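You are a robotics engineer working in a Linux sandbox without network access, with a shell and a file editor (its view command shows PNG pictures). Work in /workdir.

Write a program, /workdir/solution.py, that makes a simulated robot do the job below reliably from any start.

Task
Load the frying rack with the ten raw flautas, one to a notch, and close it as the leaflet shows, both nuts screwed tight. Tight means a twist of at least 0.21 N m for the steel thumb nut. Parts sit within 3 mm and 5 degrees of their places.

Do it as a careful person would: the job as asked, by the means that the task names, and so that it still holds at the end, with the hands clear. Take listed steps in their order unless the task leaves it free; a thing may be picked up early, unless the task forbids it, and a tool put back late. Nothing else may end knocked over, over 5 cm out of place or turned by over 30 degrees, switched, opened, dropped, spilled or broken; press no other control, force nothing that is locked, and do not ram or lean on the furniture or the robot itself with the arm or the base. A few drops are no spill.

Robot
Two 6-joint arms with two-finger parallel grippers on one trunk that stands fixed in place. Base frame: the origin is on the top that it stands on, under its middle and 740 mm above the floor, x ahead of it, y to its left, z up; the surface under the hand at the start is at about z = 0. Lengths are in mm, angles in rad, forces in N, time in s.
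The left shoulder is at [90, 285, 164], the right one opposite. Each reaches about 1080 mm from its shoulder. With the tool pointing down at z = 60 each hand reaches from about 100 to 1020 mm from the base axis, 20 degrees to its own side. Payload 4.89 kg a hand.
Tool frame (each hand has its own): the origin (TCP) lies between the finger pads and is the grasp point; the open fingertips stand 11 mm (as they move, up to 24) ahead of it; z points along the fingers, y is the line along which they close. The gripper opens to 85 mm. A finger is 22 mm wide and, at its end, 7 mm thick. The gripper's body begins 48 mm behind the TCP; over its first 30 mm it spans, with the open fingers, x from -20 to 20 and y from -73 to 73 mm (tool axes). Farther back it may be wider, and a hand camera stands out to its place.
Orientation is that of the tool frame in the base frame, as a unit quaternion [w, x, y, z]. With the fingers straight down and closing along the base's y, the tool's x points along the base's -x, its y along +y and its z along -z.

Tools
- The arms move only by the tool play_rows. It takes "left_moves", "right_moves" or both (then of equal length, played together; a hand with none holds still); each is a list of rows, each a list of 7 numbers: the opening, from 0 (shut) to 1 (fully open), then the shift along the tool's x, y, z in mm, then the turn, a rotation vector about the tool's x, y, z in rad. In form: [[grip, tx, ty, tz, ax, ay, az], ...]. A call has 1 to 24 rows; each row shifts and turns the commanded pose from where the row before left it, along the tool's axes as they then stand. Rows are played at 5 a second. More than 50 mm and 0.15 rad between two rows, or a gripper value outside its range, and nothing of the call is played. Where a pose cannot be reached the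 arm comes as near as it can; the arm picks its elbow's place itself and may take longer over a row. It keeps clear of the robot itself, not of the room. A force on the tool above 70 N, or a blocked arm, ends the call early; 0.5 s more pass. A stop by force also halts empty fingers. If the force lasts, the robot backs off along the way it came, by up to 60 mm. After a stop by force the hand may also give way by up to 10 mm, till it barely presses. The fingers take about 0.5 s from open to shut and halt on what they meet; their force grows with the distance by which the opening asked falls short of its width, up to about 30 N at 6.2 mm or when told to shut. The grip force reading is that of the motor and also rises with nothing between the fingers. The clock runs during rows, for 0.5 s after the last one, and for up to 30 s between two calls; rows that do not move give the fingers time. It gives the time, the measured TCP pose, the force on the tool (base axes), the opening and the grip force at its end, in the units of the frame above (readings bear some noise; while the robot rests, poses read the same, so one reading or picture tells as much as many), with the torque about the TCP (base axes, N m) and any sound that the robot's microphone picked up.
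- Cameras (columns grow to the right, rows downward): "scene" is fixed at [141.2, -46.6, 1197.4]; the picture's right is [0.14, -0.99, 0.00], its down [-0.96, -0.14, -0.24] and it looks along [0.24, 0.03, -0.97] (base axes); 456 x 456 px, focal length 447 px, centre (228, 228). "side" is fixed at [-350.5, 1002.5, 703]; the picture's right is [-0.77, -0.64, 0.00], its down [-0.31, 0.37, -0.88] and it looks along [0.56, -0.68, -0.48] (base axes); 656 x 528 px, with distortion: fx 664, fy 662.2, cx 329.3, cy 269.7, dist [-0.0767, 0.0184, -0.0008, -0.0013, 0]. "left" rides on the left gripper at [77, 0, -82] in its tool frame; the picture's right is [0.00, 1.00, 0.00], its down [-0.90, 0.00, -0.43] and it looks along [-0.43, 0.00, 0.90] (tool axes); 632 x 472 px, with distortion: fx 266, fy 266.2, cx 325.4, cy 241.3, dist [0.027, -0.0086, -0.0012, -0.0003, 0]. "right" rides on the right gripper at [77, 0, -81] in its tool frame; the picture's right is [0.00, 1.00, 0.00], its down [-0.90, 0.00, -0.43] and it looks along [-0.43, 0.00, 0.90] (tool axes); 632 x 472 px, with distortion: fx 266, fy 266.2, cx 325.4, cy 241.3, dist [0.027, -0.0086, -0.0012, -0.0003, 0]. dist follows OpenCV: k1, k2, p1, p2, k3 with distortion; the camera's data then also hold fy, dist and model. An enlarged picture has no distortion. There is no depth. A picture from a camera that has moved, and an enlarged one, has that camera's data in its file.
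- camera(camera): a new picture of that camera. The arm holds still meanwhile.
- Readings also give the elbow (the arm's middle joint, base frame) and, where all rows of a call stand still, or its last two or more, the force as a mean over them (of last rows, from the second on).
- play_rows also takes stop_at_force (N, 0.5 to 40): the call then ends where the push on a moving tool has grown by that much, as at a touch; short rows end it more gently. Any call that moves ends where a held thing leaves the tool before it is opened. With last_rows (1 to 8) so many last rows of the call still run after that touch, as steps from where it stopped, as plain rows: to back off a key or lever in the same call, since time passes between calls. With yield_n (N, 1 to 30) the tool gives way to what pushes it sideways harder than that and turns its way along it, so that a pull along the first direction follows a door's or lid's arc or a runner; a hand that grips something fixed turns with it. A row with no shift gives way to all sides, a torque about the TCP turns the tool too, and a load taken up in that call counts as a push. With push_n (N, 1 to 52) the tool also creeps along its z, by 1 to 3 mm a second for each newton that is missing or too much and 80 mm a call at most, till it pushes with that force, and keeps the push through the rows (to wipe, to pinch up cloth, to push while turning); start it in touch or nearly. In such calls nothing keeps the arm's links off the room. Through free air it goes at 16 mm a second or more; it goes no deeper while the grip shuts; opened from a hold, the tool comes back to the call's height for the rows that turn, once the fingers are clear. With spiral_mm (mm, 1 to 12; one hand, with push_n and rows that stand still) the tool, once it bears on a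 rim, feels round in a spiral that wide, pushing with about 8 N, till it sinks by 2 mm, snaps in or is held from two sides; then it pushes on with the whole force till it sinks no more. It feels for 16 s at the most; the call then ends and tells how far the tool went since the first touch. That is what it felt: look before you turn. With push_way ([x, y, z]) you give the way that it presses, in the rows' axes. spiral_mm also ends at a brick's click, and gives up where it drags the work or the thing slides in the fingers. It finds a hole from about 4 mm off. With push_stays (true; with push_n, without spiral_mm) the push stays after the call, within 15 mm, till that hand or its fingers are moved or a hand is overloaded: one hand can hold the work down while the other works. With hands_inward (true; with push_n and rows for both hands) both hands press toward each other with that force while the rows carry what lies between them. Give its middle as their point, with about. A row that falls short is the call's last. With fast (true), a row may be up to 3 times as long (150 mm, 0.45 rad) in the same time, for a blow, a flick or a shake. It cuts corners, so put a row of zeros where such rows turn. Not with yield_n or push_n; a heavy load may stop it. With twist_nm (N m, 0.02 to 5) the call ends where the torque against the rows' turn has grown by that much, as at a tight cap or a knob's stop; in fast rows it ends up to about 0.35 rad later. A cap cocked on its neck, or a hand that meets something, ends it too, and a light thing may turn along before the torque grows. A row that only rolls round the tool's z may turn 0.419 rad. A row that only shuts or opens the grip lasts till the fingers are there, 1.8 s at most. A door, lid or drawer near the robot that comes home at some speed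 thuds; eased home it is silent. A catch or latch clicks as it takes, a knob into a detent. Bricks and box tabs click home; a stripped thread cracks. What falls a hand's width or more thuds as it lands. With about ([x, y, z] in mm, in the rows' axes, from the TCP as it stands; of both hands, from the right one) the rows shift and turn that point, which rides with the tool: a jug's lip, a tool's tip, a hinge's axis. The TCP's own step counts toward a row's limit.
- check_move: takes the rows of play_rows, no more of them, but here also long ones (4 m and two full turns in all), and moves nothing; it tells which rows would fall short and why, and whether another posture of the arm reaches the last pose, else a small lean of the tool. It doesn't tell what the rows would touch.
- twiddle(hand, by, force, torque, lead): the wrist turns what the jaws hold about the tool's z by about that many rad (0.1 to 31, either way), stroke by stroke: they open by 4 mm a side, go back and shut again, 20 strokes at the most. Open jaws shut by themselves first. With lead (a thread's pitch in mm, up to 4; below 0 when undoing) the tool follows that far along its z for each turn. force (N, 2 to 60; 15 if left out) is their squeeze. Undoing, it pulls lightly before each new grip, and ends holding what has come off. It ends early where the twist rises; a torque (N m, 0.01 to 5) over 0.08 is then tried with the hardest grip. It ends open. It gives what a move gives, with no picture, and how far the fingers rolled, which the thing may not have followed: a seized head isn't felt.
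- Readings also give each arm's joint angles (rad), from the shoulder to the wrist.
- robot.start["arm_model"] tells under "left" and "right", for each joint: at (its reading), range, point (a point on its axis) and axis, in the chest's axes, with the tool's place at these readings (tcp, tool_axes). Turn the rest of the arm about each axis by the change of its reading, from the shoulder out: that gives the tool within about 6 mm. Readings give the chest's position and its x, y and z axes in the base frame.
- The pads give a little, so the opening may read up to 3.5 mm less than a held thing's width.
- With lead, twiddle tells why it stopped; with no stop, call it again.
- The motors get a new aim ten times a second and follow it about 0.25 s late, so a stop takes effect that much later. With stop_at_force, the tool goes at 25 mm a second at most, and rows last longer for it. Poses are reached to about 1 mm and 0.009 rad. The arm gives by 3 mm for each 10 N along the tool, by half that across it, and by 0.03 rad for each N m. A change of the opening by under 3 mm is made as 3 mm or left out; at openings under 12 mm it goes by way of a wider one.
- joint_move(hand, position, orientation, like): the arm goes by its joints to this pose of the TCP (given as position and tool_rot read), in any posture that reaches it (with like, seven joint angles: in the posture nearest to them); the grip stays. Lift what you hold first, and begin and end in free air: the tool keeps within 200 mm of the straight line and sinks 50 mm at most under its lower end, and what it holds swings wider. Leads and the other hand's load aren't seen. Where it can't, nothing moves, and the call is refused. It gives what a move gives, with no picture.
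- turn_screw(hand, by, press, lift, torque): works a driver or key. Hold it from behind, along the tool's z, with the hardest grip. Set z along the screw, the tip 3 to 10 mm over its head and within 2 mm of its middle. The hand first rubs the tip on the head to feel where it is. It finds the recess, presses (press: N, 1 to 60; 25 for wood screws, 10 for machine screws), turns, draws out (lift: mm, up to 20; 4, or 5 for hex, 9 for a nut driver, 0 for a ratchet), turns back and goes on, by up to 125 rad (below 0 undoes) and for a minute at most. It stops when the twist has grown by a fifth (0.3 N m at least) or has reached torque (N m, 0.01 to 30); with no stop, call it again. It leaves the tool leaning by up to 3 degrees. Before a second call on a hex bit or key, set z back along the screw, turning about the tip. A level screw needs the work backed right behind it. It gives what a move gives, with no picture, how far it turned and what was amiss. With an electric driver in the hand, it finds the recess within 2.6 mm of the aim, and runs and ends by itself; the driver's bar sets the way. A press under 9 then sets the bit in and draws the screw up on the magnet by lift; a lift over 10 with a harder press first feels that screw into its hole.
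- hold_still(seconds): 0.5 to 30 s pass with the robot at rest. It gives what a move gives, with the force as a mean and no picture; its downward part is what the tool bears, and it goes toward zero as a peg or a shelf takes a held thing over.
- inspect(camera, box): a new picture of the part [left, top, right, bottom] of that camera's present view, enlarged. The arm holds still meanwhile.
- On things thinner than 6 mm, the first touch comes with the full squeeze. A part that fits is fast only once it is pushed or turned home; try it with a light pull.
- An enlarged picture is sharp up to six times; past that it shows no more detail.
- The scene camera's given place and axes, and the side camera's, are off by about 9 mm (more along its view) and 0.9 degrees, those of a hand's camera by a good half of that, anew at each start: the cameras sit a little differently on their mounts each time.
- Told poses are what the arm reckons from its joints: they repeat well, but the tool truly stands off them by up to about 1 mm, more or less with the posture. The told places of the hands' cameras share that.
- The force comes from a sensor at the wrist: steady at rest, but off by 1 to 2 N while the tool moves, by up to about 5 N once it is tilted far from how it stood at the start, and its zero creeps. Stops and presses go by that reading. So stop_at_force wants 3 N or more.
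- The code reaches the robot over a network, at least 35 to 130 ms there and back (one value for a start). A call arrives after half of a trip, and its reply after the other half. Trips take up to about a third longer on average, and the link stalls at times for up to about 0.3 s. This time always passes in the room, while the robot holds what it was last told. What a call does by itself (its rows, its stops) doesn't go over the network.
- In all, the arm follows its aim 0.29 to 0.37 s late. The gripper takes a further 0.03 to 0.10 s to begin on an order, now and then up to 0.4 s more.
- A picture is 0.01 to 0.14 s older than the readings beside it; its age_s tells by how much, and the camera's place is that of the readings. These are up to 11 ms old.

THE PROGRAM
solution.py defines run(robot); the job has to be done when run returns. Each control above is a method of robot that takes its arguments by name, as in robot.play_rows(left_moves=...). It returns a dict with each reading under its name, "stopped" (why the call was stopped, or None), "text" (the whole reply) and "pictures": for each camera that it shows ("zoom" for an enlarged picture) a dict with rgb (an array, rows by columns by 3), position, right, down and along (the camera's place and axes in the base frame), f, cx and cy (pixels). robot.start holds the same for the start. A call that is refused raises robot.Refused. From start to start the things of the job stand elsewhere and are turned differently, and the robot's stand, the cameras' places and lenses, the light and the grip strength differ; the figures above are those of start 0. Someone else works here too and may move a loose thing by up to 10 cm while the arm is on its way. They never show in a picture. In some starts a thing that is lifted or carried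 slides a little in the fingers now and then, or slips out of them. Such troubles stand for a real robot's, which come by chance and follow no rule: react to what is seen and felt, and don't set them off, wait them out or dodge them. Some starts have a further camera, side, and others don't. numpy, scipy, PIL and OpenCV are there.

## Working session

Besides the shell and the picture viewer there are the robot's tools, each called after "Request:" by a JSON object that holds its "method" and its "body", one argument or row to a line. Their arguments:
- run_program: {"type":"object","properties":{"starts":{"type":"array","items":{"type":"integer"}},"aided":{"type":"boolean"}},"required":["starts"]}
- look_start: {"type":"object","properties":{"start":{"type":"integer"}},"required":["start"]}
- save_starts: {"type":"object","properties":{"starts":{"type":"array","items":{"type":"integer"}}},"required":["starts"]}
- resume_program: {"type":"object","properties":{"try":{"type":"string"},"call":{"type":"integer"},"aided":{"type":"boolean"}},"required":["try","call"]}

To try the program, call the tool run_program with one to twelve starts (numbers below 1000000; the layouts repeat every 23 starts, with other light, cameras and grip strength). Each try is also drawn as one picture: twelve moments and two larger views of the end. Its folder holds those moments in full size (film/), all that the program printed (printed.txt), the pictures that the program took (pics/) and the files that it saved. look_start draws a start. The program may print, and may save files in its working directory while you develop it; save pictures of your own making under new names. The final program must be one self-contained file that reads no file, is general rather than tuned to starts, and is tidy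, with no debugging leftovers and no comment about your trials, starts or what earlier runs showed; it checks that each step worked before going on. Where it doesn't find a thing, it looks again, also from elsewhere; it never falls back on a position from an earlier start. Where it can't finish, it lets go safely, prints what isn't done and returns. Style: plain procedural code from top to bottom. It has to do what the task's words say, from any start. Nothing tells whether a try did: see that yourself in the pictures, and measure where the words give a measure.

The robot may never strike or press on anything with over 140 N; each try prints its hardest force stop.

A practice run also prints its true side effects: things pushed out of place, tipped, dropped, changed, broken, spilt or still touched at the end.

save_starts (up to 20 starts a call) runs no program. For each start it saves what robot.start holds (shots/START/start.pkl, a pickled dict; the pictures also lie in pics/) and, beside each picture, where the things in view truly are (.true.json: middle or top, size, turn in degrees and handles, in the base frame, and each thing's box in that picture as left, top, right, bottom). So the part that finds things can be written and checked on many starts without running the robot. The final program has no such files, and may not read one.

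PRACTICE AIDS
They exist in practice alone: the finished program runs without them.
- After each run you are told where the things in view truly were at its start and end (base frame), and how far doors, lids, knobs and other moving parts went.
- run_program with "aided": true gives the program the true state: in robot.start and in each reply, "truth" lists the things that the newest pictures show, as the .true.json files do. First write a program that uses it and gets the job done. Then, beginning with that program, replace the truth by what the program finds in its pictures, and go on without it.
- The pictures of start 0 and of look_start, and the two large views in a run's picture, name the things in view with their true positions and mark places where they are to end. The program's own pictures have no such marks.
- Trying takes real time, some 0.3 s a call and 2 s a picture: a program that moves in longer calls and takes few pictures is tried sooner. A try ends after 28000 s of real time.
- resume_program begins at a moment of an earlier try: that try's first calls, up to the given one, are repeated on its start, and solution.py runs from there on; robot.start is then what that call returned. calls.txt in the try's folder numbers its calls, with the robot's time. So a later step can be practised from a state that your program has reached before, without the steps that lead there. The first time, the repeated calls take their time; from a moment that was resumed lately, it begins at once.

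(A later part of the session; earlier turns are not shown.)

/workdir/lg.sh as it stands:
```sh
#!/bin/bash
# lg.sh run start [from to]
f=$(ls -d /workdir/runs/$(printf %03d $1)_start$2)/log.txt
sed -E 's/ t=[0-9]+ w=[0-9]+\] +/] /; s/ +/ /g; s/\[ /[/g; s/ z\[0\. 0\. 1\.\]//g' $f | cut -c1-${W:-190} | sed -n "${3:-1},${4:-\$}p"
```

View /workdir/v/s.png

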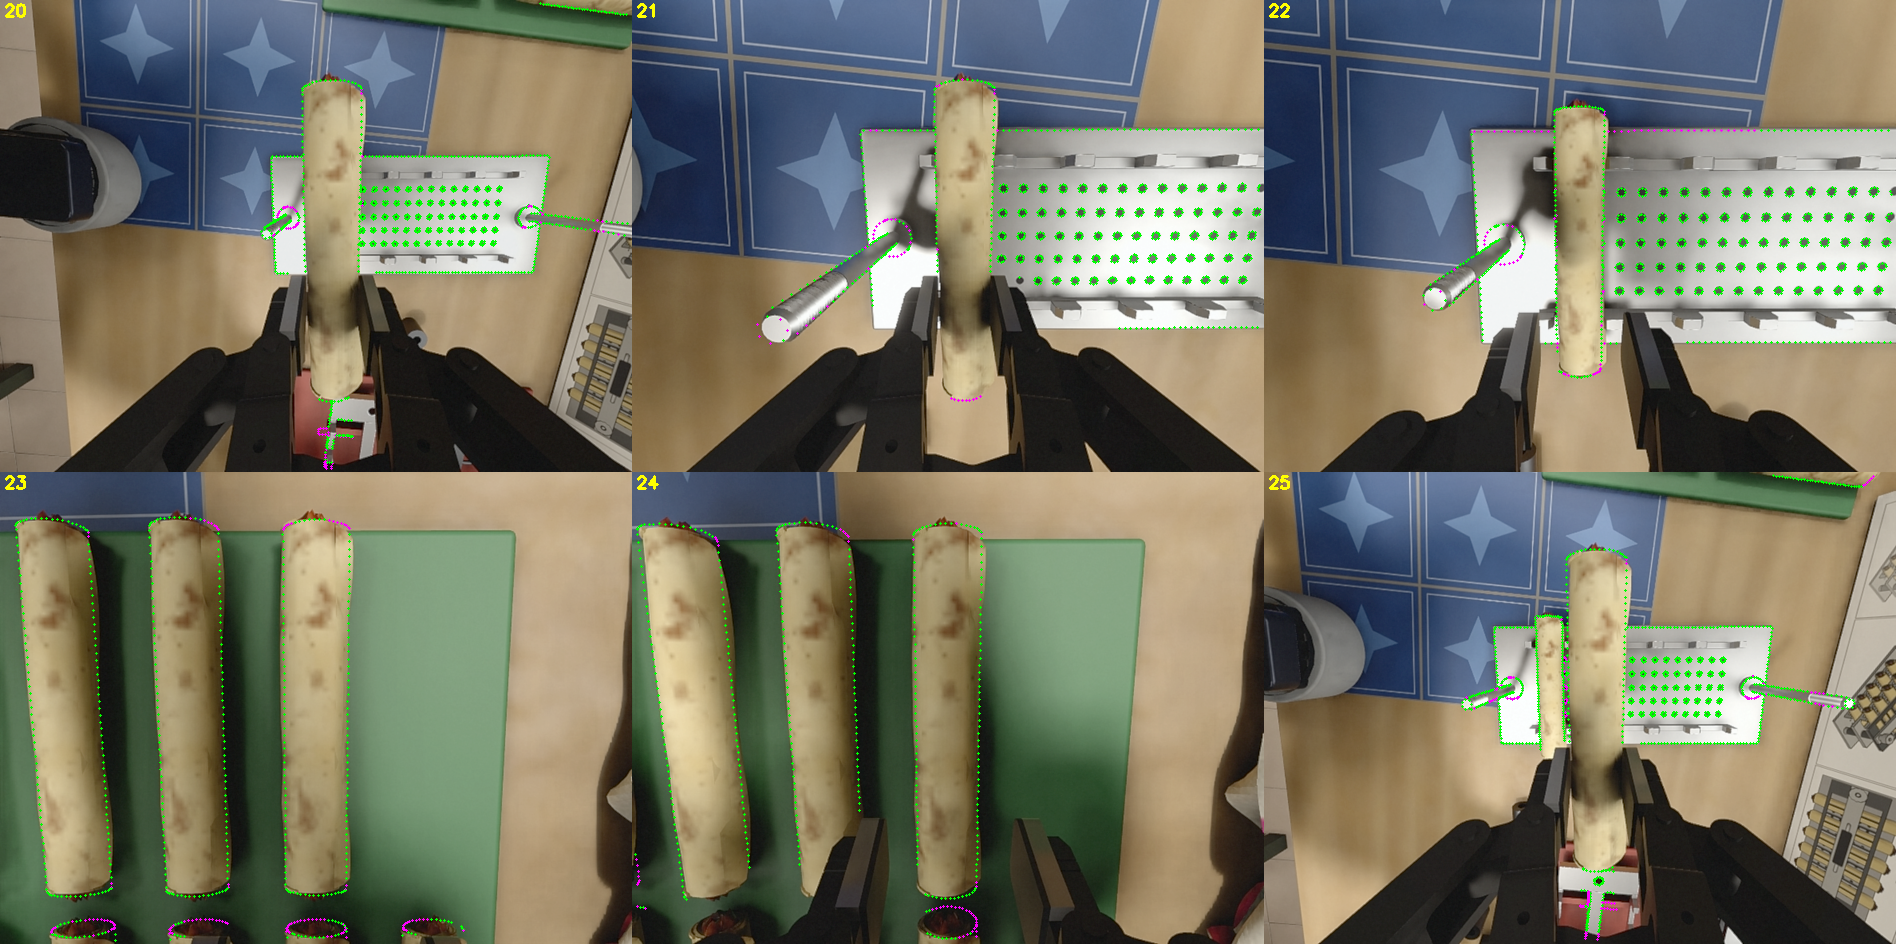

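```bash
cd /workdir; ./lg.sh 20 127 | grep -v END | grep -nE "FILL|raised|slide_down|sits -> F|STOP" | tail -22 | cut -c1-140;  ./lg.sh 20 127 | grep -v END | tail -52 | sed -E 's/ M\[[^]]*\]//' | cut -c1-170
```

```text
162:[167] ==== FILL spacer [-122. 0. 28.5]
174:[180] STOP stopped in row 9 (right hand): the held thing left the tool; the commanded pose is now the measured one [223.7 60.4 197. ] [0
176:[180] travel raised Setback the spacer left the fingers
177:[180] put_in raised Setback the spacer left the fingers
180:[181] ==== FILL spacer [-122. 0. 28.5]
208:[207] slide_down -> height 18.0
212:[210] ==== FILL spacer [122. 0. 28.5]
235:[233] slide_down -> height 18.4
239:[236] ==== FILL tier [0. 0. 43.5]
254:[252] follow_rack raised Setback the rack isn't where it was
255:[252] put_in raised Setback the rack isn't where it was
257:[253] ==== FILL tier [0. 0. 43.5]
294:[293] slide_down -> height -0.1
298:[296] ==== FILL flauta [-81. 0. 63.5]
320:[318] ==== FILL flauta [-40.5 0. 63.5]
342:[339] ==== FILL flauta [0. 0. 63.5]
365:[360] ==== FILL flauta [40.5 0. 63.5]
389:[381] ==== FILL flauta [81. 0. 63.5]
414:[402] ==== FILL spacer [-122. 0. 66.5]
442:[440] slide_down -> height -0.7
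446:[443] ==== FILL spacer [122. 0. 66.5]
448:[445] choose_grip raised GiveUp no hand can get at a spacer
[392] choose_seat -> [F[81. 0. 63.5], 0]
[392] put_in F[81. 0. 63.5] 0
[394] travel -> T[400.1 79.3 187.5] yaw-1.91 lean[0.24 -0.09]
[395] follow_rack -> pic89 base[332.3 130.4 -0.6] yaw-19. L0.66
[395] look_in_hand -> True pic89 [20.05 0.03 25.67] rot[254. -0. -967.] kept 0.25 slid 0.28 [19.45 0.02 25.08]
[396] feel -> False at [400.2 79.9 107.7] F[0.4 0.1 -0.9] w23.5 g5.3 err[0.17 0.83 1.1 ]
[397] follow_rack -> pic90 base[332.1 131. -0.3] yaw-19. L0.67
[397] look_in_hand -> True pic90 [19.92 0.07 25.6 ] rot[253. -0. -967.] kept 0.59 slid 0.59 [19.57 0.07 24.93]
[399] feel -> False at [399.5 80.3 82.8] F[0.1 0.1 -1.2] w23.5 g5.5 err[-0.41 0.49 -0.15]
[400] set_opening -> 28 None at [399.5 80.3 82.8] F[0.2 0. -0.6] w28.3 g0.0
[402] follow_rack -> pic91 base[332.2 130.5 -0.9] yaw-19. L0.72
[402] sits -> True flauta L0.78 [-0.65 0.36 -0.17]
[402] sits -> True flauta L0.80 [-0.71 0.54 -0.44]
[402] sits -> True flauta L0.67 [0.17 1.66 -0.17]
[402] sits -> True flauta L0.71 [0.04 1.17 0.15]
[402] sits -> True flauta L0.75 [-0.43 1.18 -0.97]
[402] ==== FILL spacer [-122. 0. 66.5]
[403] travel -> T[430. 480. 330.] yaw0.00 lean[0. -0.]
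[407] choose_grip -> right [spacer[165.3 -337.6 14.7] yaw0.0 L0.83, T[175.2 -331.9 38.6] yaw0.52 lean[-0.25 0.43]]
[408] travel -> T[229.1 -300.7 152.7] yaw0.52 lean[-0.25 0.43]
[409] set_opening -> 38 None at [229.3 -300.2 152.2] F[-0.7 -0.4 1. ] w38.4 g0.0
[410] refit -> True [pic92] spacer[165. -337.7 14. ] yaw0.0 L0.98
[411] feel -> False at [193.5 -321. 75.9] F[-0.1 -0.8 1. ] w38.4 g0.1 err[-0.08 0.19 -1.51]
[412] refit -> True [pic92, pic93] spacer[165. -337.6 14.2] yaw0.0 L0.96
[414] feel -> False at [174.7 -331.4 37.8] F[0.2 -0.9 0.9] w38.4 g0.0 err[-0.22 0.51 -0.34]
[415] set_opening -> 0 None at [174.7 -331.4 37.9] F[0.1 -0.7 1.4] w22.1 g43.7
[419] choose_seat -> [F[-122. 0. 66.5], 0]
[419] put_in F[-122. 0. 66.5] 0
[420] travel -> T[228.4 173. 194.7] yaw0.19 lean[-0.09 0.49]
[421] follow_rack -> pic94 base[330. 131.2 0.4] yaw-19. L0.69
[421] look_in_hand -> True pic94 [-1.46 -0.03 26.07] rot[479. -0. -878.] kept 0.76 slid 0.76 [-1.8 -0.03 25.95]
[422] feel -> False at [225.9 173.9 165.7] F[0.4 -0.5 0.5] w22.1 g44.3 err[0.05 0.39 -0.3 ]
[423] follow_rack -> pic95 base[330.3 131. 0.4] yaw-19. L0.73
[423] look_in_hand -> True pic95 [-1.45 -0.05 25.98] rot[479. -0. -878.] kept 0.91 slid 0.91 [-1.26 -0.05 25.77]
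[425] feel -> False at [226.2 172.9 153.9] F[0.7 -0.7 0.3] w22.1 g43.8 err[0.18 -0.4 -0.01]
[426] feel -> False at [226.3 173.1 149.5] F[0.7 -0.9 0.1] w22.1 g43.9 err[0.28 -0.2 -0.41]
[427] feel -> False at [226. 173.1 130.7] F[0.1 -1.2 0.8] w21.6 g43.9 err[-0.02 -0.2 -0.71]
[428] feel -> False at [225.9 173.4 127.6] F[0.3 -0.7 2.5] w21.6 g43.8 err[-0.12 0.1 0.69]
[431] feel -> False at [225.9 173.6 127.6] F[0.5 -1.1 0.7] w21.6 g43.5 err[0.5 -0.27 0.69]
[432] feel -> True at [226. 173.6 127.6] F[0.5 -1.5 0.5] w21.6 g44.1 err[0.6 -0.27 4.19]
[435] feel -> False at [226.3 172.5 123.5] F[0.8 -0.5 0.2] w21.6 g43.9 err[0.82 -0.37 0.09]
[436] feel -> True at [226.3 173.1 96.6] F[1.3 -0.2 0.3] w21.6 g43.6 err[0.82 0.23 2.19]
[439] feel -> False at [226.7 173.7 94.1] F[0.4 -0.1 0.2] w21.6 g44.2 err[0.52 -0.09 -0.31]
[440] feel -> True at [226.7 173.6 89.7] F[0.3 -0.2 1.4] w21.6 g43.5 err[0.52 -0.19 2.29]
[440] slide_down -> height -0.7
[441] set_opening -> 30 None at [226.7 173.6 89.7] F[0.4 0. 0.8] w29.7 g0.1
[443] follow_rack -> pic96 base[330.6 130.5 0.4] yaw-19. L0.80
[443] sits -> True spacer L0.93 [0.06 0.07 -0.32]
[443] ==== FILL spacer [122. 0. 66.5]
[445] travel -> T[430. -480. 330.] yaw0.00 lean[0. -0.]
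[445] choose_grip raised GiveUp no hand can get at a spacer
[445] back_off
```

```bash
cd /workdir; ./lg.sh 20 127 162 297 | sed -E 's/ w[0-9.]+ g[0-9.]+//; s/ yaw[-0-9.]+ lean.*//' | grep -vE "travel ->|refit" | cut -c1-135; ./lg.sh 20 127 | grep "END spacer"
```

```text
[167] ==== FILL spacer [-122. 0. 28.5]
[169] choose_grip -> right [spacer[233. -45.3 13.9] yaw0.0 L0.95, T[233. -45.3 40.7]
[171] set_opening -> 38 None at [231.9 -45.6 170.5] F[0.4 -0.7 -0.4] M[0.09 0.07 -0.01]
[173] feel -> False at [232.2 -45.3 85.8] F[-0.1 0. -0.6] M[-0.01 0. 0.02] err[-0.62 -0.35 0.04]
[176] feel -> False at [232.1 -45.6 42.3] F[0.1 -0.6 0.2] M[0.1 0.03 0.01] err[-0.55 -0.51 0.43]
[177] set_opening -> 0 None at [232.1 -45.7 42.4] F[-0.2 -0.8 0.5] M[0.07 -0.01 0.01]
[179] choose_seat -> [F[-122. 0. 28.5], 18]
[179] put_in F[-122. 0. 28.5] 18
[180] STOP stopped in row 9 (right hand): the held thing left the tool; the commanded pose is now the measured one [223.7 60.4 197. ] [
[180] SOUND heard thud
[180] travel raised Setback the spacer left the fingers
[180] put_in raised Setback the spacer left the fingers
[180] back_off
[180] forget spacer[224.1 60.9 169.7] yaw5.6 L0.93
[181] ==== FILL spacer [-122. 0. 28.5]
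[184] look_at -> pic45 [224.13 60.92 0. ]
[184] candidates -> spacer 0: [320. -67. 15.]0.96 [210. 112. 11.]0.70 [216. 167. 14.]0.67 [243. 78. 10.]0.62
[184] forget spacer[320. -66.5 14.5] yaw0.0 L0.96
[184] candidates -> nut 0: [315. 68. 14.]0.62
[185] choose_grip -> right [spacer[319.6 -66.6 14.6] yaw0.0 L0.96, T[319.6 -66.6 41.4]
[187] set_opening -> 38 None at [319.7 -66.6 171. ] F[-0.3 -0.8 0. ] M[0.1 -0.02 0. ]
[189] feel -> False at [320. -66.4 86.1] F[-0.4 -0.4 0.3] M[0.06 -0.05 0.01] err[0.13 -0.2 0.17]
[192] feel -> False at [319.6 -66.6 42.5] F[0.2 -0.4 0. ] M[0.05 0.05 0.03] err[-0.13 -0.28 0.59]
[193] set_opening -> 0 None at [319.6 -66.6 42.6] F[-0.4 0.1 0.4] M[0.03 0.02 0.02]
[195] choose_seat -> [F[-122. 0. 28.5], 18]
[195] put_in F[-122. 0. 28.5] 18
[197] follow_rack -> pic48 base[330.4 131.2 0.8] yaw-19. L0.71
[197] look_in_hand -> True pic48 [-0.43 -0.09 27.67] rot[2. 0. -1000.] kept 0.58 slid 0.60 [-0.87 -0.09 28.32]
[198] feel -> False at [215.5 171.3 170.8] F[-0.2 -0.3 -1. ] M[0.03 -0.03 0.02] err[0.63 0.51 0.29]
[199] follow_rack -> pic49 base[330.8 131.5 0.8] yaw-19. L0.81
[199] look_in_hand -> True pic49 [-0.54 -0.16 27.84] rot[3. 1. -1000.] kept 0.67 slid 0.68 [-0.78 -0.15 28.21]
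[201] feel -> False at [215.4 171.7 158.8] F[0.2 -0.1 -0.5] M[0.01 0.06 0.03] err[0.37 0.81 0.2 ]
[202] feel -> False at [215.4 171.5 154.8] F[-0.2 -1. -0.2] M[0.14 0. 0.02] err[0.37 0.61 0.2 ]
[203] feel -> False at [215.4 171.6 136.8] F[0.4 -0.7 -0.7] M[0.08 0.06 0.02] err[0.37 0.71 0.7 ]
[204] feel -> False at [215.5 171.5 132.7] F[-0.4 -0.7 -0.4] M[0.12 -0.05 0.01] err[0.47 0.61 1.1 ]
[205] feel -> False at [215.4 171.4 129. ] F[0.6 0.5 -0.2] M[-0.08 0.1 0.02] err[0.37 0.51 0.9 ]
[207] feel -> False at [215. 171. 75.1] F[0.1 -0.8 -0.8] M[0.1 0.03 0.01] err[-0.03 0.11 0. ]
[207] slide_down -> height 18.0
[208] set_opening -> 30 None at [214.9 171. 75. ] F[-0.3 -1. -0.1] M[0.14 -0.03 0. ]
[210] follow_rack -> pic50 base[330.9 131.3 0.3] yaw-19. L0.75
[210] sits -> True spacer L0.94 [-0.03 -0.01 -0.18]
[210] ==== FILL spacer [122. 0. 28.5]
[211] choose_grip -> right [spacer[209.4 -235. 22.4] yaw0.0 L0.88, T[209.4 -235. 49.2]
[213] set_opening -> 38 None at [210.3 -234.5 178.8] F[-0.3 0. -0.2] M[0. 0. -0.01]
[215] feel -> False at [210.2 -234.9 94.4] F[-0.6 -0.2 0.1] M[0.03 -0.07 0.01] err[0.44 -0.13 0.14]
[218] feel -> False at [210.1 -235.3 49.3] F[0.1 -0.9 -0.2] M[0.13 0.03 0.02] err[0.34 -0.47 0.1 ]
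[219] set_opening -> 0 None at [210.1 -235.3 49.4] F[0.1 -1.2 0.7] M[0.11 0.04 0.01]
[221] choose_seat -> [F[122. 0. 28.5], 18]
[221] put_in F[122. 0. 28.5] 18
[223] follow_rack -> pic53 base[331.1 131.2 0.6] yaw-19. L0.75
[223] look_in_hand -> True pic53 [0.23 -0.04 27.02] rot[-1. -0. -1000.] kept 0.85 slid 0.85 [0.26 -0.04 26.98]
[224] feel -> False at [446. 91.7 169.7] F[0.1 -0.1 -0.4] M[0.01 0.03 0.02] err[-0.45 0.49 0.08]
[225] follow_rack -> pic54 base[331.1 131.4 0.4] yaw-19. L0.76
[225] look_in_hand -> True pic54 [0.26 -0.07 26.89] rot[-1. -0. -1000.] kept 0.83 slid 0.85 [0.4 -0.08 26.68]
[227] feel -> False at [446.2 91.5 157.5] F[0.3 -0.8 -0.1] M[0.1 0.07 0. ] err[-0.29 -0.23 0.17]
[228] feel -> False at [446.3 91.7 153.6] F[-0.2 -0.6 -0.8] M[0.07 0. 0.02] err[-0.19 -0.03 0.27]
[229] feel -> False at [446.7 92.1 135.6] F[0. 0.1 -0.7] M[0. 0.01 0.03] err[0.21 0.37 0.77]
[230] feel -> False at [446.8 91.8 131.1] F[-0.1 -0.2 -0.1] M[0.02 0. -0.01] err[0.31 0.07 0.77]
[231] feel -> False at [446.6 91.7 127.8] F[-0.1 -1.1 -1. ] M[0.16 0. 0.02] err[0.11 -0.03 0.97]
[233] feel -> False at [446.8 91.9 74.2] F[-0.9 -0.9 -0.3] M[0.13 -0.11 0.02] err[0.31 0.17 0.37]
[233] slide_down -> height 18.4
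[234] set_opening -> 30 None at [446.9 91.9 74.1] F[-0.8 -0.9 0.3] M[0.13 -0.1 0.03]
[236] follow_rack -> pic55 base[331.1 131.2 0.4] yaw-19. L0.89
[236] sits -> True spacer L0.88 [0.47 -0.2 -0.22]
[236] ==== FILL tier [0. 0. 43.5]
[237] choose_grip -> right [tier[306.9 -254.6 19.8] yaw91.4 L0.80, T[306.9 -254.6 40.8]
[239] set_opening -> 30 None at [307.7 -254.6 170.7] F[0.8 -0.1 0.5] M[0.01 0.14 -0.01]
[241] feel -> False at [307.5 -254.9 86.4] F[0.8 -0.6 0.2] M[0.08 0.12 0.01] err[0.63 -0.38 0.89]
[244] feel -> False at [307.7 -254.6 40.5] F[0. -0.5 -0.1] M[0.07 0.01 0.04] err[0.83 -0.1 -0.15]
[245] set_opening -> 0 None at [307.6 -254.6 40.4] F[-0.5 -0.5 1.4] M[-0.07 0.17 -0.02]
[247] choose_seat -> [F[0. 0. 43.5], 0]
[247] put_in F[0. 0. 43.5] 0
[250] follow_rack -> pic58 base[330.9 131.3 0.5] yaw-19. L0.58
[250] look_in_hand -> True pic58 [0.05 -0.08 20.33] rot[-1. -0. -1000.] kept 0.59 slid 0.61 [0.16 -0.07 20.15]
[251] feel -> False at [331.1 131.6 148.3] F[-0.4 -0.7 -2.9] M[0.1 -0.04 0.02] err[0.1 0.21 0.45]
[252] follow_rack raised Setback the rack isn't where it was
[252] put_in raised Setback the rack isn't where it was
[252] back_off
[253] ==== FILL tier [0. 0. 43.5]
[253] set_down
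[254] look_in_hand -> True pic60 [0.14 -0.11 20.35] rot[-3. 0. -1000.] kept 0.58 slid 0.58 [0.17 -0.11 20.34]
[257] feel -> False at [307. -254.3 47.4] F[-0.5 0. -2.9] M[-0.01 -0.04 0.02] err[0.25 0.12 1.4 ]
[258] feel -> True at [307.5 -254.1 40.5] F[0.1 -0.7 -2.9] M[0.04 -0.01 0.02] err[0.75 0.32 4.5 ]
[259] set_opening -> 24 None at [307.5 -254.1 40.5] F[0.3 -0.7 -0.6] M[0.1 0.07 0.01]
[260] find_rack
[263] look_at -> pic61 [330.95 131.32 0. ]
[263] candidates -> base 0: [331. 131. 2.]0.77
[263] find_rack -> base[331. 130.8 0. ] yaw-19.1 L0.00
[264] choose_grip -> right [tier[307.6 -254.3 20.1] yaw91.5 z[-0. 0. 1.] L0.77, T[307.6 -254.3 41.1]
[266] set_opening -> 30 None at [308.1 -254.1 170.8] F[-0.2 0.2 -0.9] M[-0.03 -0.01 -0.01]
[268] feel -> False at [308.5 -253.8 85.9] F[0.3 -0.8 -0.1] M[0.1 0.06 0.01] err[0.56 0.06 0.14]
[271] feel -> False at [308.5 -253.9 41.7] F[0.5 -0.9 -0.1] M[0.11 0.09 0. ] err[0.54 -0.28 1.02]
[272] set_opening -> 0 None at [308.4 -253.9 41.5] F[-0.7 -2.1 0.9] M[0.39 0.19 0.13]
[274] choose_seat -> [F[0. 0. 43.5], 0]
[274] put_in F[0. 0. 43.5] 0
[277] follow_rack -> pic64 base[331. 131.4 0.6] yaw-19. L0.62
[277] look_in_hand -> True pic64 [0.4 -0.08 21.59] rot[-6. 2. -1000.] kept 0.58 slid 0.57 [0.73 -0.08 22.01]
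[278] feel -> False at [331.9 131.1 149.6] F[-0.2 -0.5 -3.2] M[0.05 -0.01 0.01] err[0.66 -0.31 0.39]
[279] follow_rack -> pic65 base[330.8 131.4 0.6] yaw-19. L0.47
[279] look_in_hand -> True pic65 [0.57 -0.1 21.59] rot[-8. 1. -1000.] kept 0.56 slid 0.56 [0.62 -0.11 21.61]
[281] feel -> False at [331.2 130.9 137.2] F[-0.4 0.1 -2.9] M[-0.03 -0.02 0.02] err[-0.05 -0.47 0.06]
[282] feel -> False at [331.3 131. 133.1] F[0. 0.4 -3.1] M[-0.08 0.02 0.01] err[0.05 -0.37 -0.04]
[283] feel -> False at [331.6 131.4 115.5] F[-0.1 -0.8 -3.2] M[0. 0.08 0.07] err[0.35 0.03 0.86]
[284] feel -> False at [331.6 131.3 111.7] F[0.5 -0.1 -0.9] M[0.09 0.32 0.01] err[0.35 -0.07 1.56]
[287] feel -> False at [330.7 131.9 111.6] F[-0.4 -0.3 -0.9] M[0.08 0.26 0.05] err[0.08 -0.04 1.46]
[290] feel -> False at [331.3 131.2 111.3] F[0.2 -0.3 -2.9] M[0.03 0.05 0.01] err[0.59 0.25 1.16]
[291] feel -> False at [331.2 131.2 107.2] F[0.3 -0.1 -3.1] M[0.01 0.06 -0.01] err[0.49 0.25 0.56]
[292] feel -> False at [331.5 131.2 71.6] F[0. -0.9 -2.7] M[0.13 0.06 0.01] err[0.79 0.25 1.96]
[293] feel -> True at [331.7 130.9 65.5] F[-0.3 0.1 -1.4] M[0. 0.18 0.06] err[0.99 -0.05 2.86]
[293] slide_down -> height -0.1
[294] set_opening -> 24 None at [331.6 130.8 65.5] F[0.5 0. 0.7] M[-0.01 0.08 0.02]
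[296] follow_rack -> pic66 base[331.4 130.8 0.5] yaw-19. L0.71
[296] sits -> True tier L0.69 [0.39 -0.04 -0.11]
[446] END spacer[445.5 89.4 28.9] yaw25.3 L0.92 seated
[446] END spacer[215.7 171.5 66.9] yaw-19.7 L0.96 seated
[446] END spacer[215.7 171.5 28.9] yaw25.3 L0.90 seated
[446] END spacer[242.6 78.1 9.9] yaw89.9 z[0. 1. 0.] L0.62 
```

```bash
cd /workdir && ls && wc -l src/*.py && cat src/a_geo.py src/b_shapes.py
```

```text
bird.py
build.py
cal1.py
dev.py
ed.py
hooks.py
lg.sh
meas.py
mont.py
ortho.py
pics
res.py
runs
shots
show.py
solution.py
src
src_old1
start0
surv.py
truth.py
v
xlib.py
   90 src/a_geo.py
  147 src/b_shapes.py
  242 src/c_arms.py
  259 src/d_vision.py
  230 src/e_find.py
  455 src/f_job.py
 1423 total
"""Loads the frying rack with ten flautas and closes it in the leaflet's order.

Lengths are in mm and angles in rad. A frame is a 4 x 4 matrix, in the base frame unless its name says otherwise.
"""
import functools
import itertools

import cv2
import numpy as np
from scipy import ndimage
from scipy.optimize import least_squares
from scipy.spatial import cKDTree
from scipy.spatial.transform import Rotation

S = {}  # all that is known about the robot and the things on the table


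class GiveUp(Exception):
    """The job can't go on; the message tells why."""


class Setback(Exception):
    """A step went wrong in a way that a new attempt may mend."""


# ---------------------------------------------------------------- frames

def shift(x=0.0, y=0.0, z=0.0):
    T = np.eye(4)
    T[:3, 3] = x, y, z
    return T


def turn(x=0.0, y=0.0, z=0.0):
    T = np.eye(4)
    T[:3, :3] = Rotation.from_rotvec([x, y, z]).as_matrix()
    return T


def inverse(T):
    return np.linalg.inv(T)


def apply(T, points):
    return np.asarray(points, float) @ T[:3, :3].T + T[:3, 3]


def rotvec(T):
    return Rotation.from_matrix(T[:3, :3]).as_rotvec()


def heading(T):
    return np.arctan2(T[1, 0], T[0, 0])


def wrap(angle, period=2 * np.pi):
    return (angle + period / 2) % period - period / 2


def norm(v):
    return np.linalg.norm(v, axis=-1)


def unit(v):
    return v / np.maximum(norm(v), 1e-9)[..., None]


def place_of(part):
    return part["frame"][:3, 3]


def flat(x, y, z, yaw=0.0):
    return shift(x, y, z) @ turn(z=yaw)


DOWN = turn(y=np.pi)


def pointing(position, yaw, pitch=0.0):
    """A tool frame with the fingers down. At yaw 0 the camera is on the robot's side; pitch raises the camera."""
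    return flat(*position, yaw) @ DOWN @ turn(y=pitch)


def lean_and_yaw(T):
    """Splits a tool's orientation into a yaw and the lean (a rotation vector) that follows it."""
    axis = np.cross([0, 0, -1.0], T[:3, 2])
    lean = unit(axis) * np.arctan2(norm(axis), -T[2, 2])
    return lean, heading(turn(*-lean) @ T @ DOWN)


# ---------------------------------------------------------------- shapes
# A shape is a list of solids. A part is a dict with its kind (the name of its shape) and its frame.

def box(x0, x1, y0, y1, z0, z1, seen=True):
    """A block; seen tells whether its edges are looked for in pictures."""
    low, high = np.array([x0, y0, z0], float), np.array([x1, y1, z1], float)
    return dict(frame=shift(*(low + high) / 2), half=abs(high - low) / 2, round=False, seen=seen, holes=[])


def rod(frame, radius, z0, z1, bore=0.0, seen=True):
    """A round bar along the z of a frame, with the radius of its bore."""
    return dict(frame=frame @ shift(z=(z0 + z1) / 2), half=np.array([radius, radius, abs(z1 - z0) / 2]),
                round=True, seen=seen, holes=[(0, 0, bore)] if bore else [])


def drilled(solid, holes):
    x0, y0 = solid["frame"][:2, 3]
    return dict(solid, holes=[(x - x0, y - y0, radius) for x, y, radius in holes])


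def teeth(z0, z1, seen):
    """The teeth between the notches: blocks with narrower tops, of which only the upper faces are looked for."""
    spans = [(x - 7.5, x + 7.5, 3) for x in (-60.75, -20.25, 20.25, 60.75)] + [(-106, -93.75, 2), (93.75, 106, 2)]
    blocks = [box(x0, x1, y - 3, y + 3, z0, z1 - 4.5, seen=False) for x0, x1, _ in spans for y in (-RAIL, RAIL)]
    return blocks + [dict(box(x0 + cut, x1 - cut, y - 3, y + 3, z1 - 4.5, z1, seen and cut == 3), sides=False)
                     for x0, x1, cut in spans for y in (-RAIL, RAIL)]


def plate_frame():
    ends = [drilled(box(s * 108, s * 136, -45, 45, 0, 8), [(s * POST, 0, 5)]) for s in (-1, 1)]
    return ends + [box(-110, 110, y - w, y + w, 0, 8) for y, w in ((-RAIL, 3), (0, 7), (RAIL, 3))]


POST, POST_TOP, RAIL = 122.0, 117.0, 42.0
NOTCHES = (-81.0, -40.5, 0.0, 40.5, 81.0)
DOTS = np.array([(11.5 * i, 14.0 * j, 8.0) for i in range(-8, 9) for j in range(-2, 3)])
ALONG_X, ALONG_Y = turn(y=np.pi / 2), turn(x=np.pi / 2)
SHAPES = {
    "base": [drilled(box(-138, 138, -60, 60, 0, 8), [(x, y, 2.25) for x, y, _ in DOTS])]
    + [box(-101, 101, y - 3, y + 3, 8, 13, seen=False) for y in (-RAIL, RAIL)] + teeth(13, 27, False)
    + [rod(shift(x), 11, 8, 13.5) for x in (-POST, POST)]
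    + [dict(rod(shift(x), 3.9, 13.5, POST_TOP - 2), ends=False) for x in (-POST, POST)]
    + [dict(rod(shift(x), 3.05, POST_TOP - 0.5, POST_TOP), sides=False) for x in (-POST, POST)],
    "tier": plate_frame() + teeth(8, 21, True),
    "grid": plate_frame() + [rod(shift(20.7 * i, 0, 4) @ ALONG_Y, 1.5, -40, 40) for i in range(-4, 5)],
    "handle": [drilled(box(-136, 136, -12.5, 12.5, 0, 5), [(-POST, 0, 5), (POST, 0, 5)]),
               rod(shift(z=76) @ ALONG_X, 9, -39.3, 39.3), rod(shift(z=76) @ ALONG_X, 3, -55, 55, seen=False)]
    + [rod(shift(x), 3, 5, 76, seen=False) for x in (-55, 55)],
    "tray": [box(-143.5, 143.5, -148.5, 148.5, 0, 8)]
    + [dict(box(-105, 105, y - 4, y + 4, 8, 20), sides=False) for y in (-84.5, 84.5)],
    "spacer": [rod(np.eye(4), 11, -15, 15, bore=4.5)],
    "nut": [rod(np.eye(4), 13.75, -6, 6, bore=4.3), rod(np.eye(4), 9, -14, -6, bore=4.3)],
    "flauta": [rod(ALONG_X, 12, -66, 66)],
}


def solids_of(parts):
    return [dict(solid, frame=part["frame"] @ solid["frame"])
            for part in parts for solid in part.get("shape", SHAPES[part["kind"]])]


def solids_but(*left_out):
    return solids_of(part for part in S["parts"] if not any(part is other for other in left_out))


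def within(solid, points):
    """Points in the solid's own frame."""
    return (points - solid["frame"][:3, 3]) @ solid["frame"][:3, :3]


def distance(solid, points):
    """How far the points lie outside a solid; below 0 inside it."""
    p = abs(within(solid, points))
    if solid["round"]:
        d = np.stack([np.hypot(p[..., 0], p[..., 1]), p[..., 2]], -1) - solid["half"][1:]
    else:
        d = p - solid["half"]
    return norm(np.maximum(d, 0)) + np.minimum(d.max(-1), 0)


def hidden(points, eye, solids, margin=-0.3):
    """Which points can't be seen from the eye; the solids count as grown by the margin."""
    out = np.zeros(len(points), bool)
    for solid in solids:
        start, half = within(solid, eye), solid["half"] + margin
        way = within(solid, points) - start + 1e-9
        a, b = (-half - start) / way, (half - start) / way
        enter, leave = np.minimum(a, b).max(1), np.maximum(a, b).min(1)
        if solid["round"]:
            square = (way[:, :2] ** 2).sum(1)
            nearest = -way[:, :2] @ start[:2] / square
            depth = np.sqrt(np.maximum(nearest ** 2 + (half[0] ** 2 - start[:2] @ start[:2]) / square, 0))
            enter, leave = np.maximum(enter, nearest - depth), np.minimum(leave, nearest + depth)
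        out |= (enter < leave) & (enter < 1) & (leave > 0)
    return out


def line(a, b, step):
    n = max(int(norm(b - a) / step), 3)
    return a + (np.arange(n)[:, None] + 0.5) / n * (b - a), np.tile(unit(b - a), (n, 1))


def circle(centre, radius, step):
    n = max(int(2 * np.pi * radius / step), 6)
    angle = np.arange(n) * 2 * np.pi / n
    cos, sin, zero = np.cos(angle), np.sin(angle), np.zeros(n)
    return centre + radius * np.stack([cos, sin, zero], 1), np.stack([-sin, cos, zero], 1)


def solid_edges(solid, eye, step):
    """The edges of one solid that face the eye, as pairs of points and their directions, in the solid's frame."""
    eye, half, edges = within(solid, eye), solid["half"], []
    for side in (-1, 1):
        face_shows = side * eye[2] > half[2]
        if face_shows:
            edges += [circle([x, y, side * half[2]], r, step / 2) for x, y, r in solid["holes"]]
        if solid["round"]:
            points, ways = circle([0, 0, side * half[2]], half[0], step * 0.7)
            shows = face_shows | (points[:, :2] @ eye[:2] > half[0] ** 2) & solid.get("sides", True)
            if solid.get("ends", True):
                edges.append((points[shows], ways[shows]))
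            if solid.get("sides", True) and norm(eye[:2]) > half[0] + 0.12 * abs(eye[2]):
                angle = np.arctan2(eye[1], eye[0]) + side * np.arccos(half[0] / norm(eye[:2]))
                middle = half[0] * np.array([np.cos(angle), np.sin(angle), 0])
                edges.append(line(middle - [0, 0, half[2]], middle + [0, 0, half[2]], step))
    if not solid["round"]:
        for axis, signs in itertools.product(range(3), itertools.product((-1, 1), repeat=2)):
            corner = np.insert(signs, axis, 0)
            if (corner * eye > half).any() and half[axis] > 5 if solid.get("sides", True) else corner[2] > 0:
                reach = np.eye(3)[axis] * half
                edges.append(line(corner * half - reach, corner * half + reach, step))
    return edges


def outline(part, eye, step, others=()):
    """Points on the edges of a part that show from the eye, and the edges' directions there."""
    solids, points, ways = solids_of([part]), [], []
    for solid in solids:
        if solid["seen"]:
            p, w = map(np.concatenate, zip(*solid_edges(solid, eye, step), np.zeros((2, 0, 3))))
            p = apply(solid["frame"], p)
            free = np.all([distance(other, p) > 0.3 for other in solids if other is not solid] + [p[:, 2] > -99], 0)
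            points.append(p[free])
            ways.append(w[free] @ solid["frame"][:3, :3].T)
    points, ways = np.concatenate(points), np.concatenate(ways)
    shows = ~hidden(points, eye, solids + list(others))
    return points[shows], ways[shows]
```

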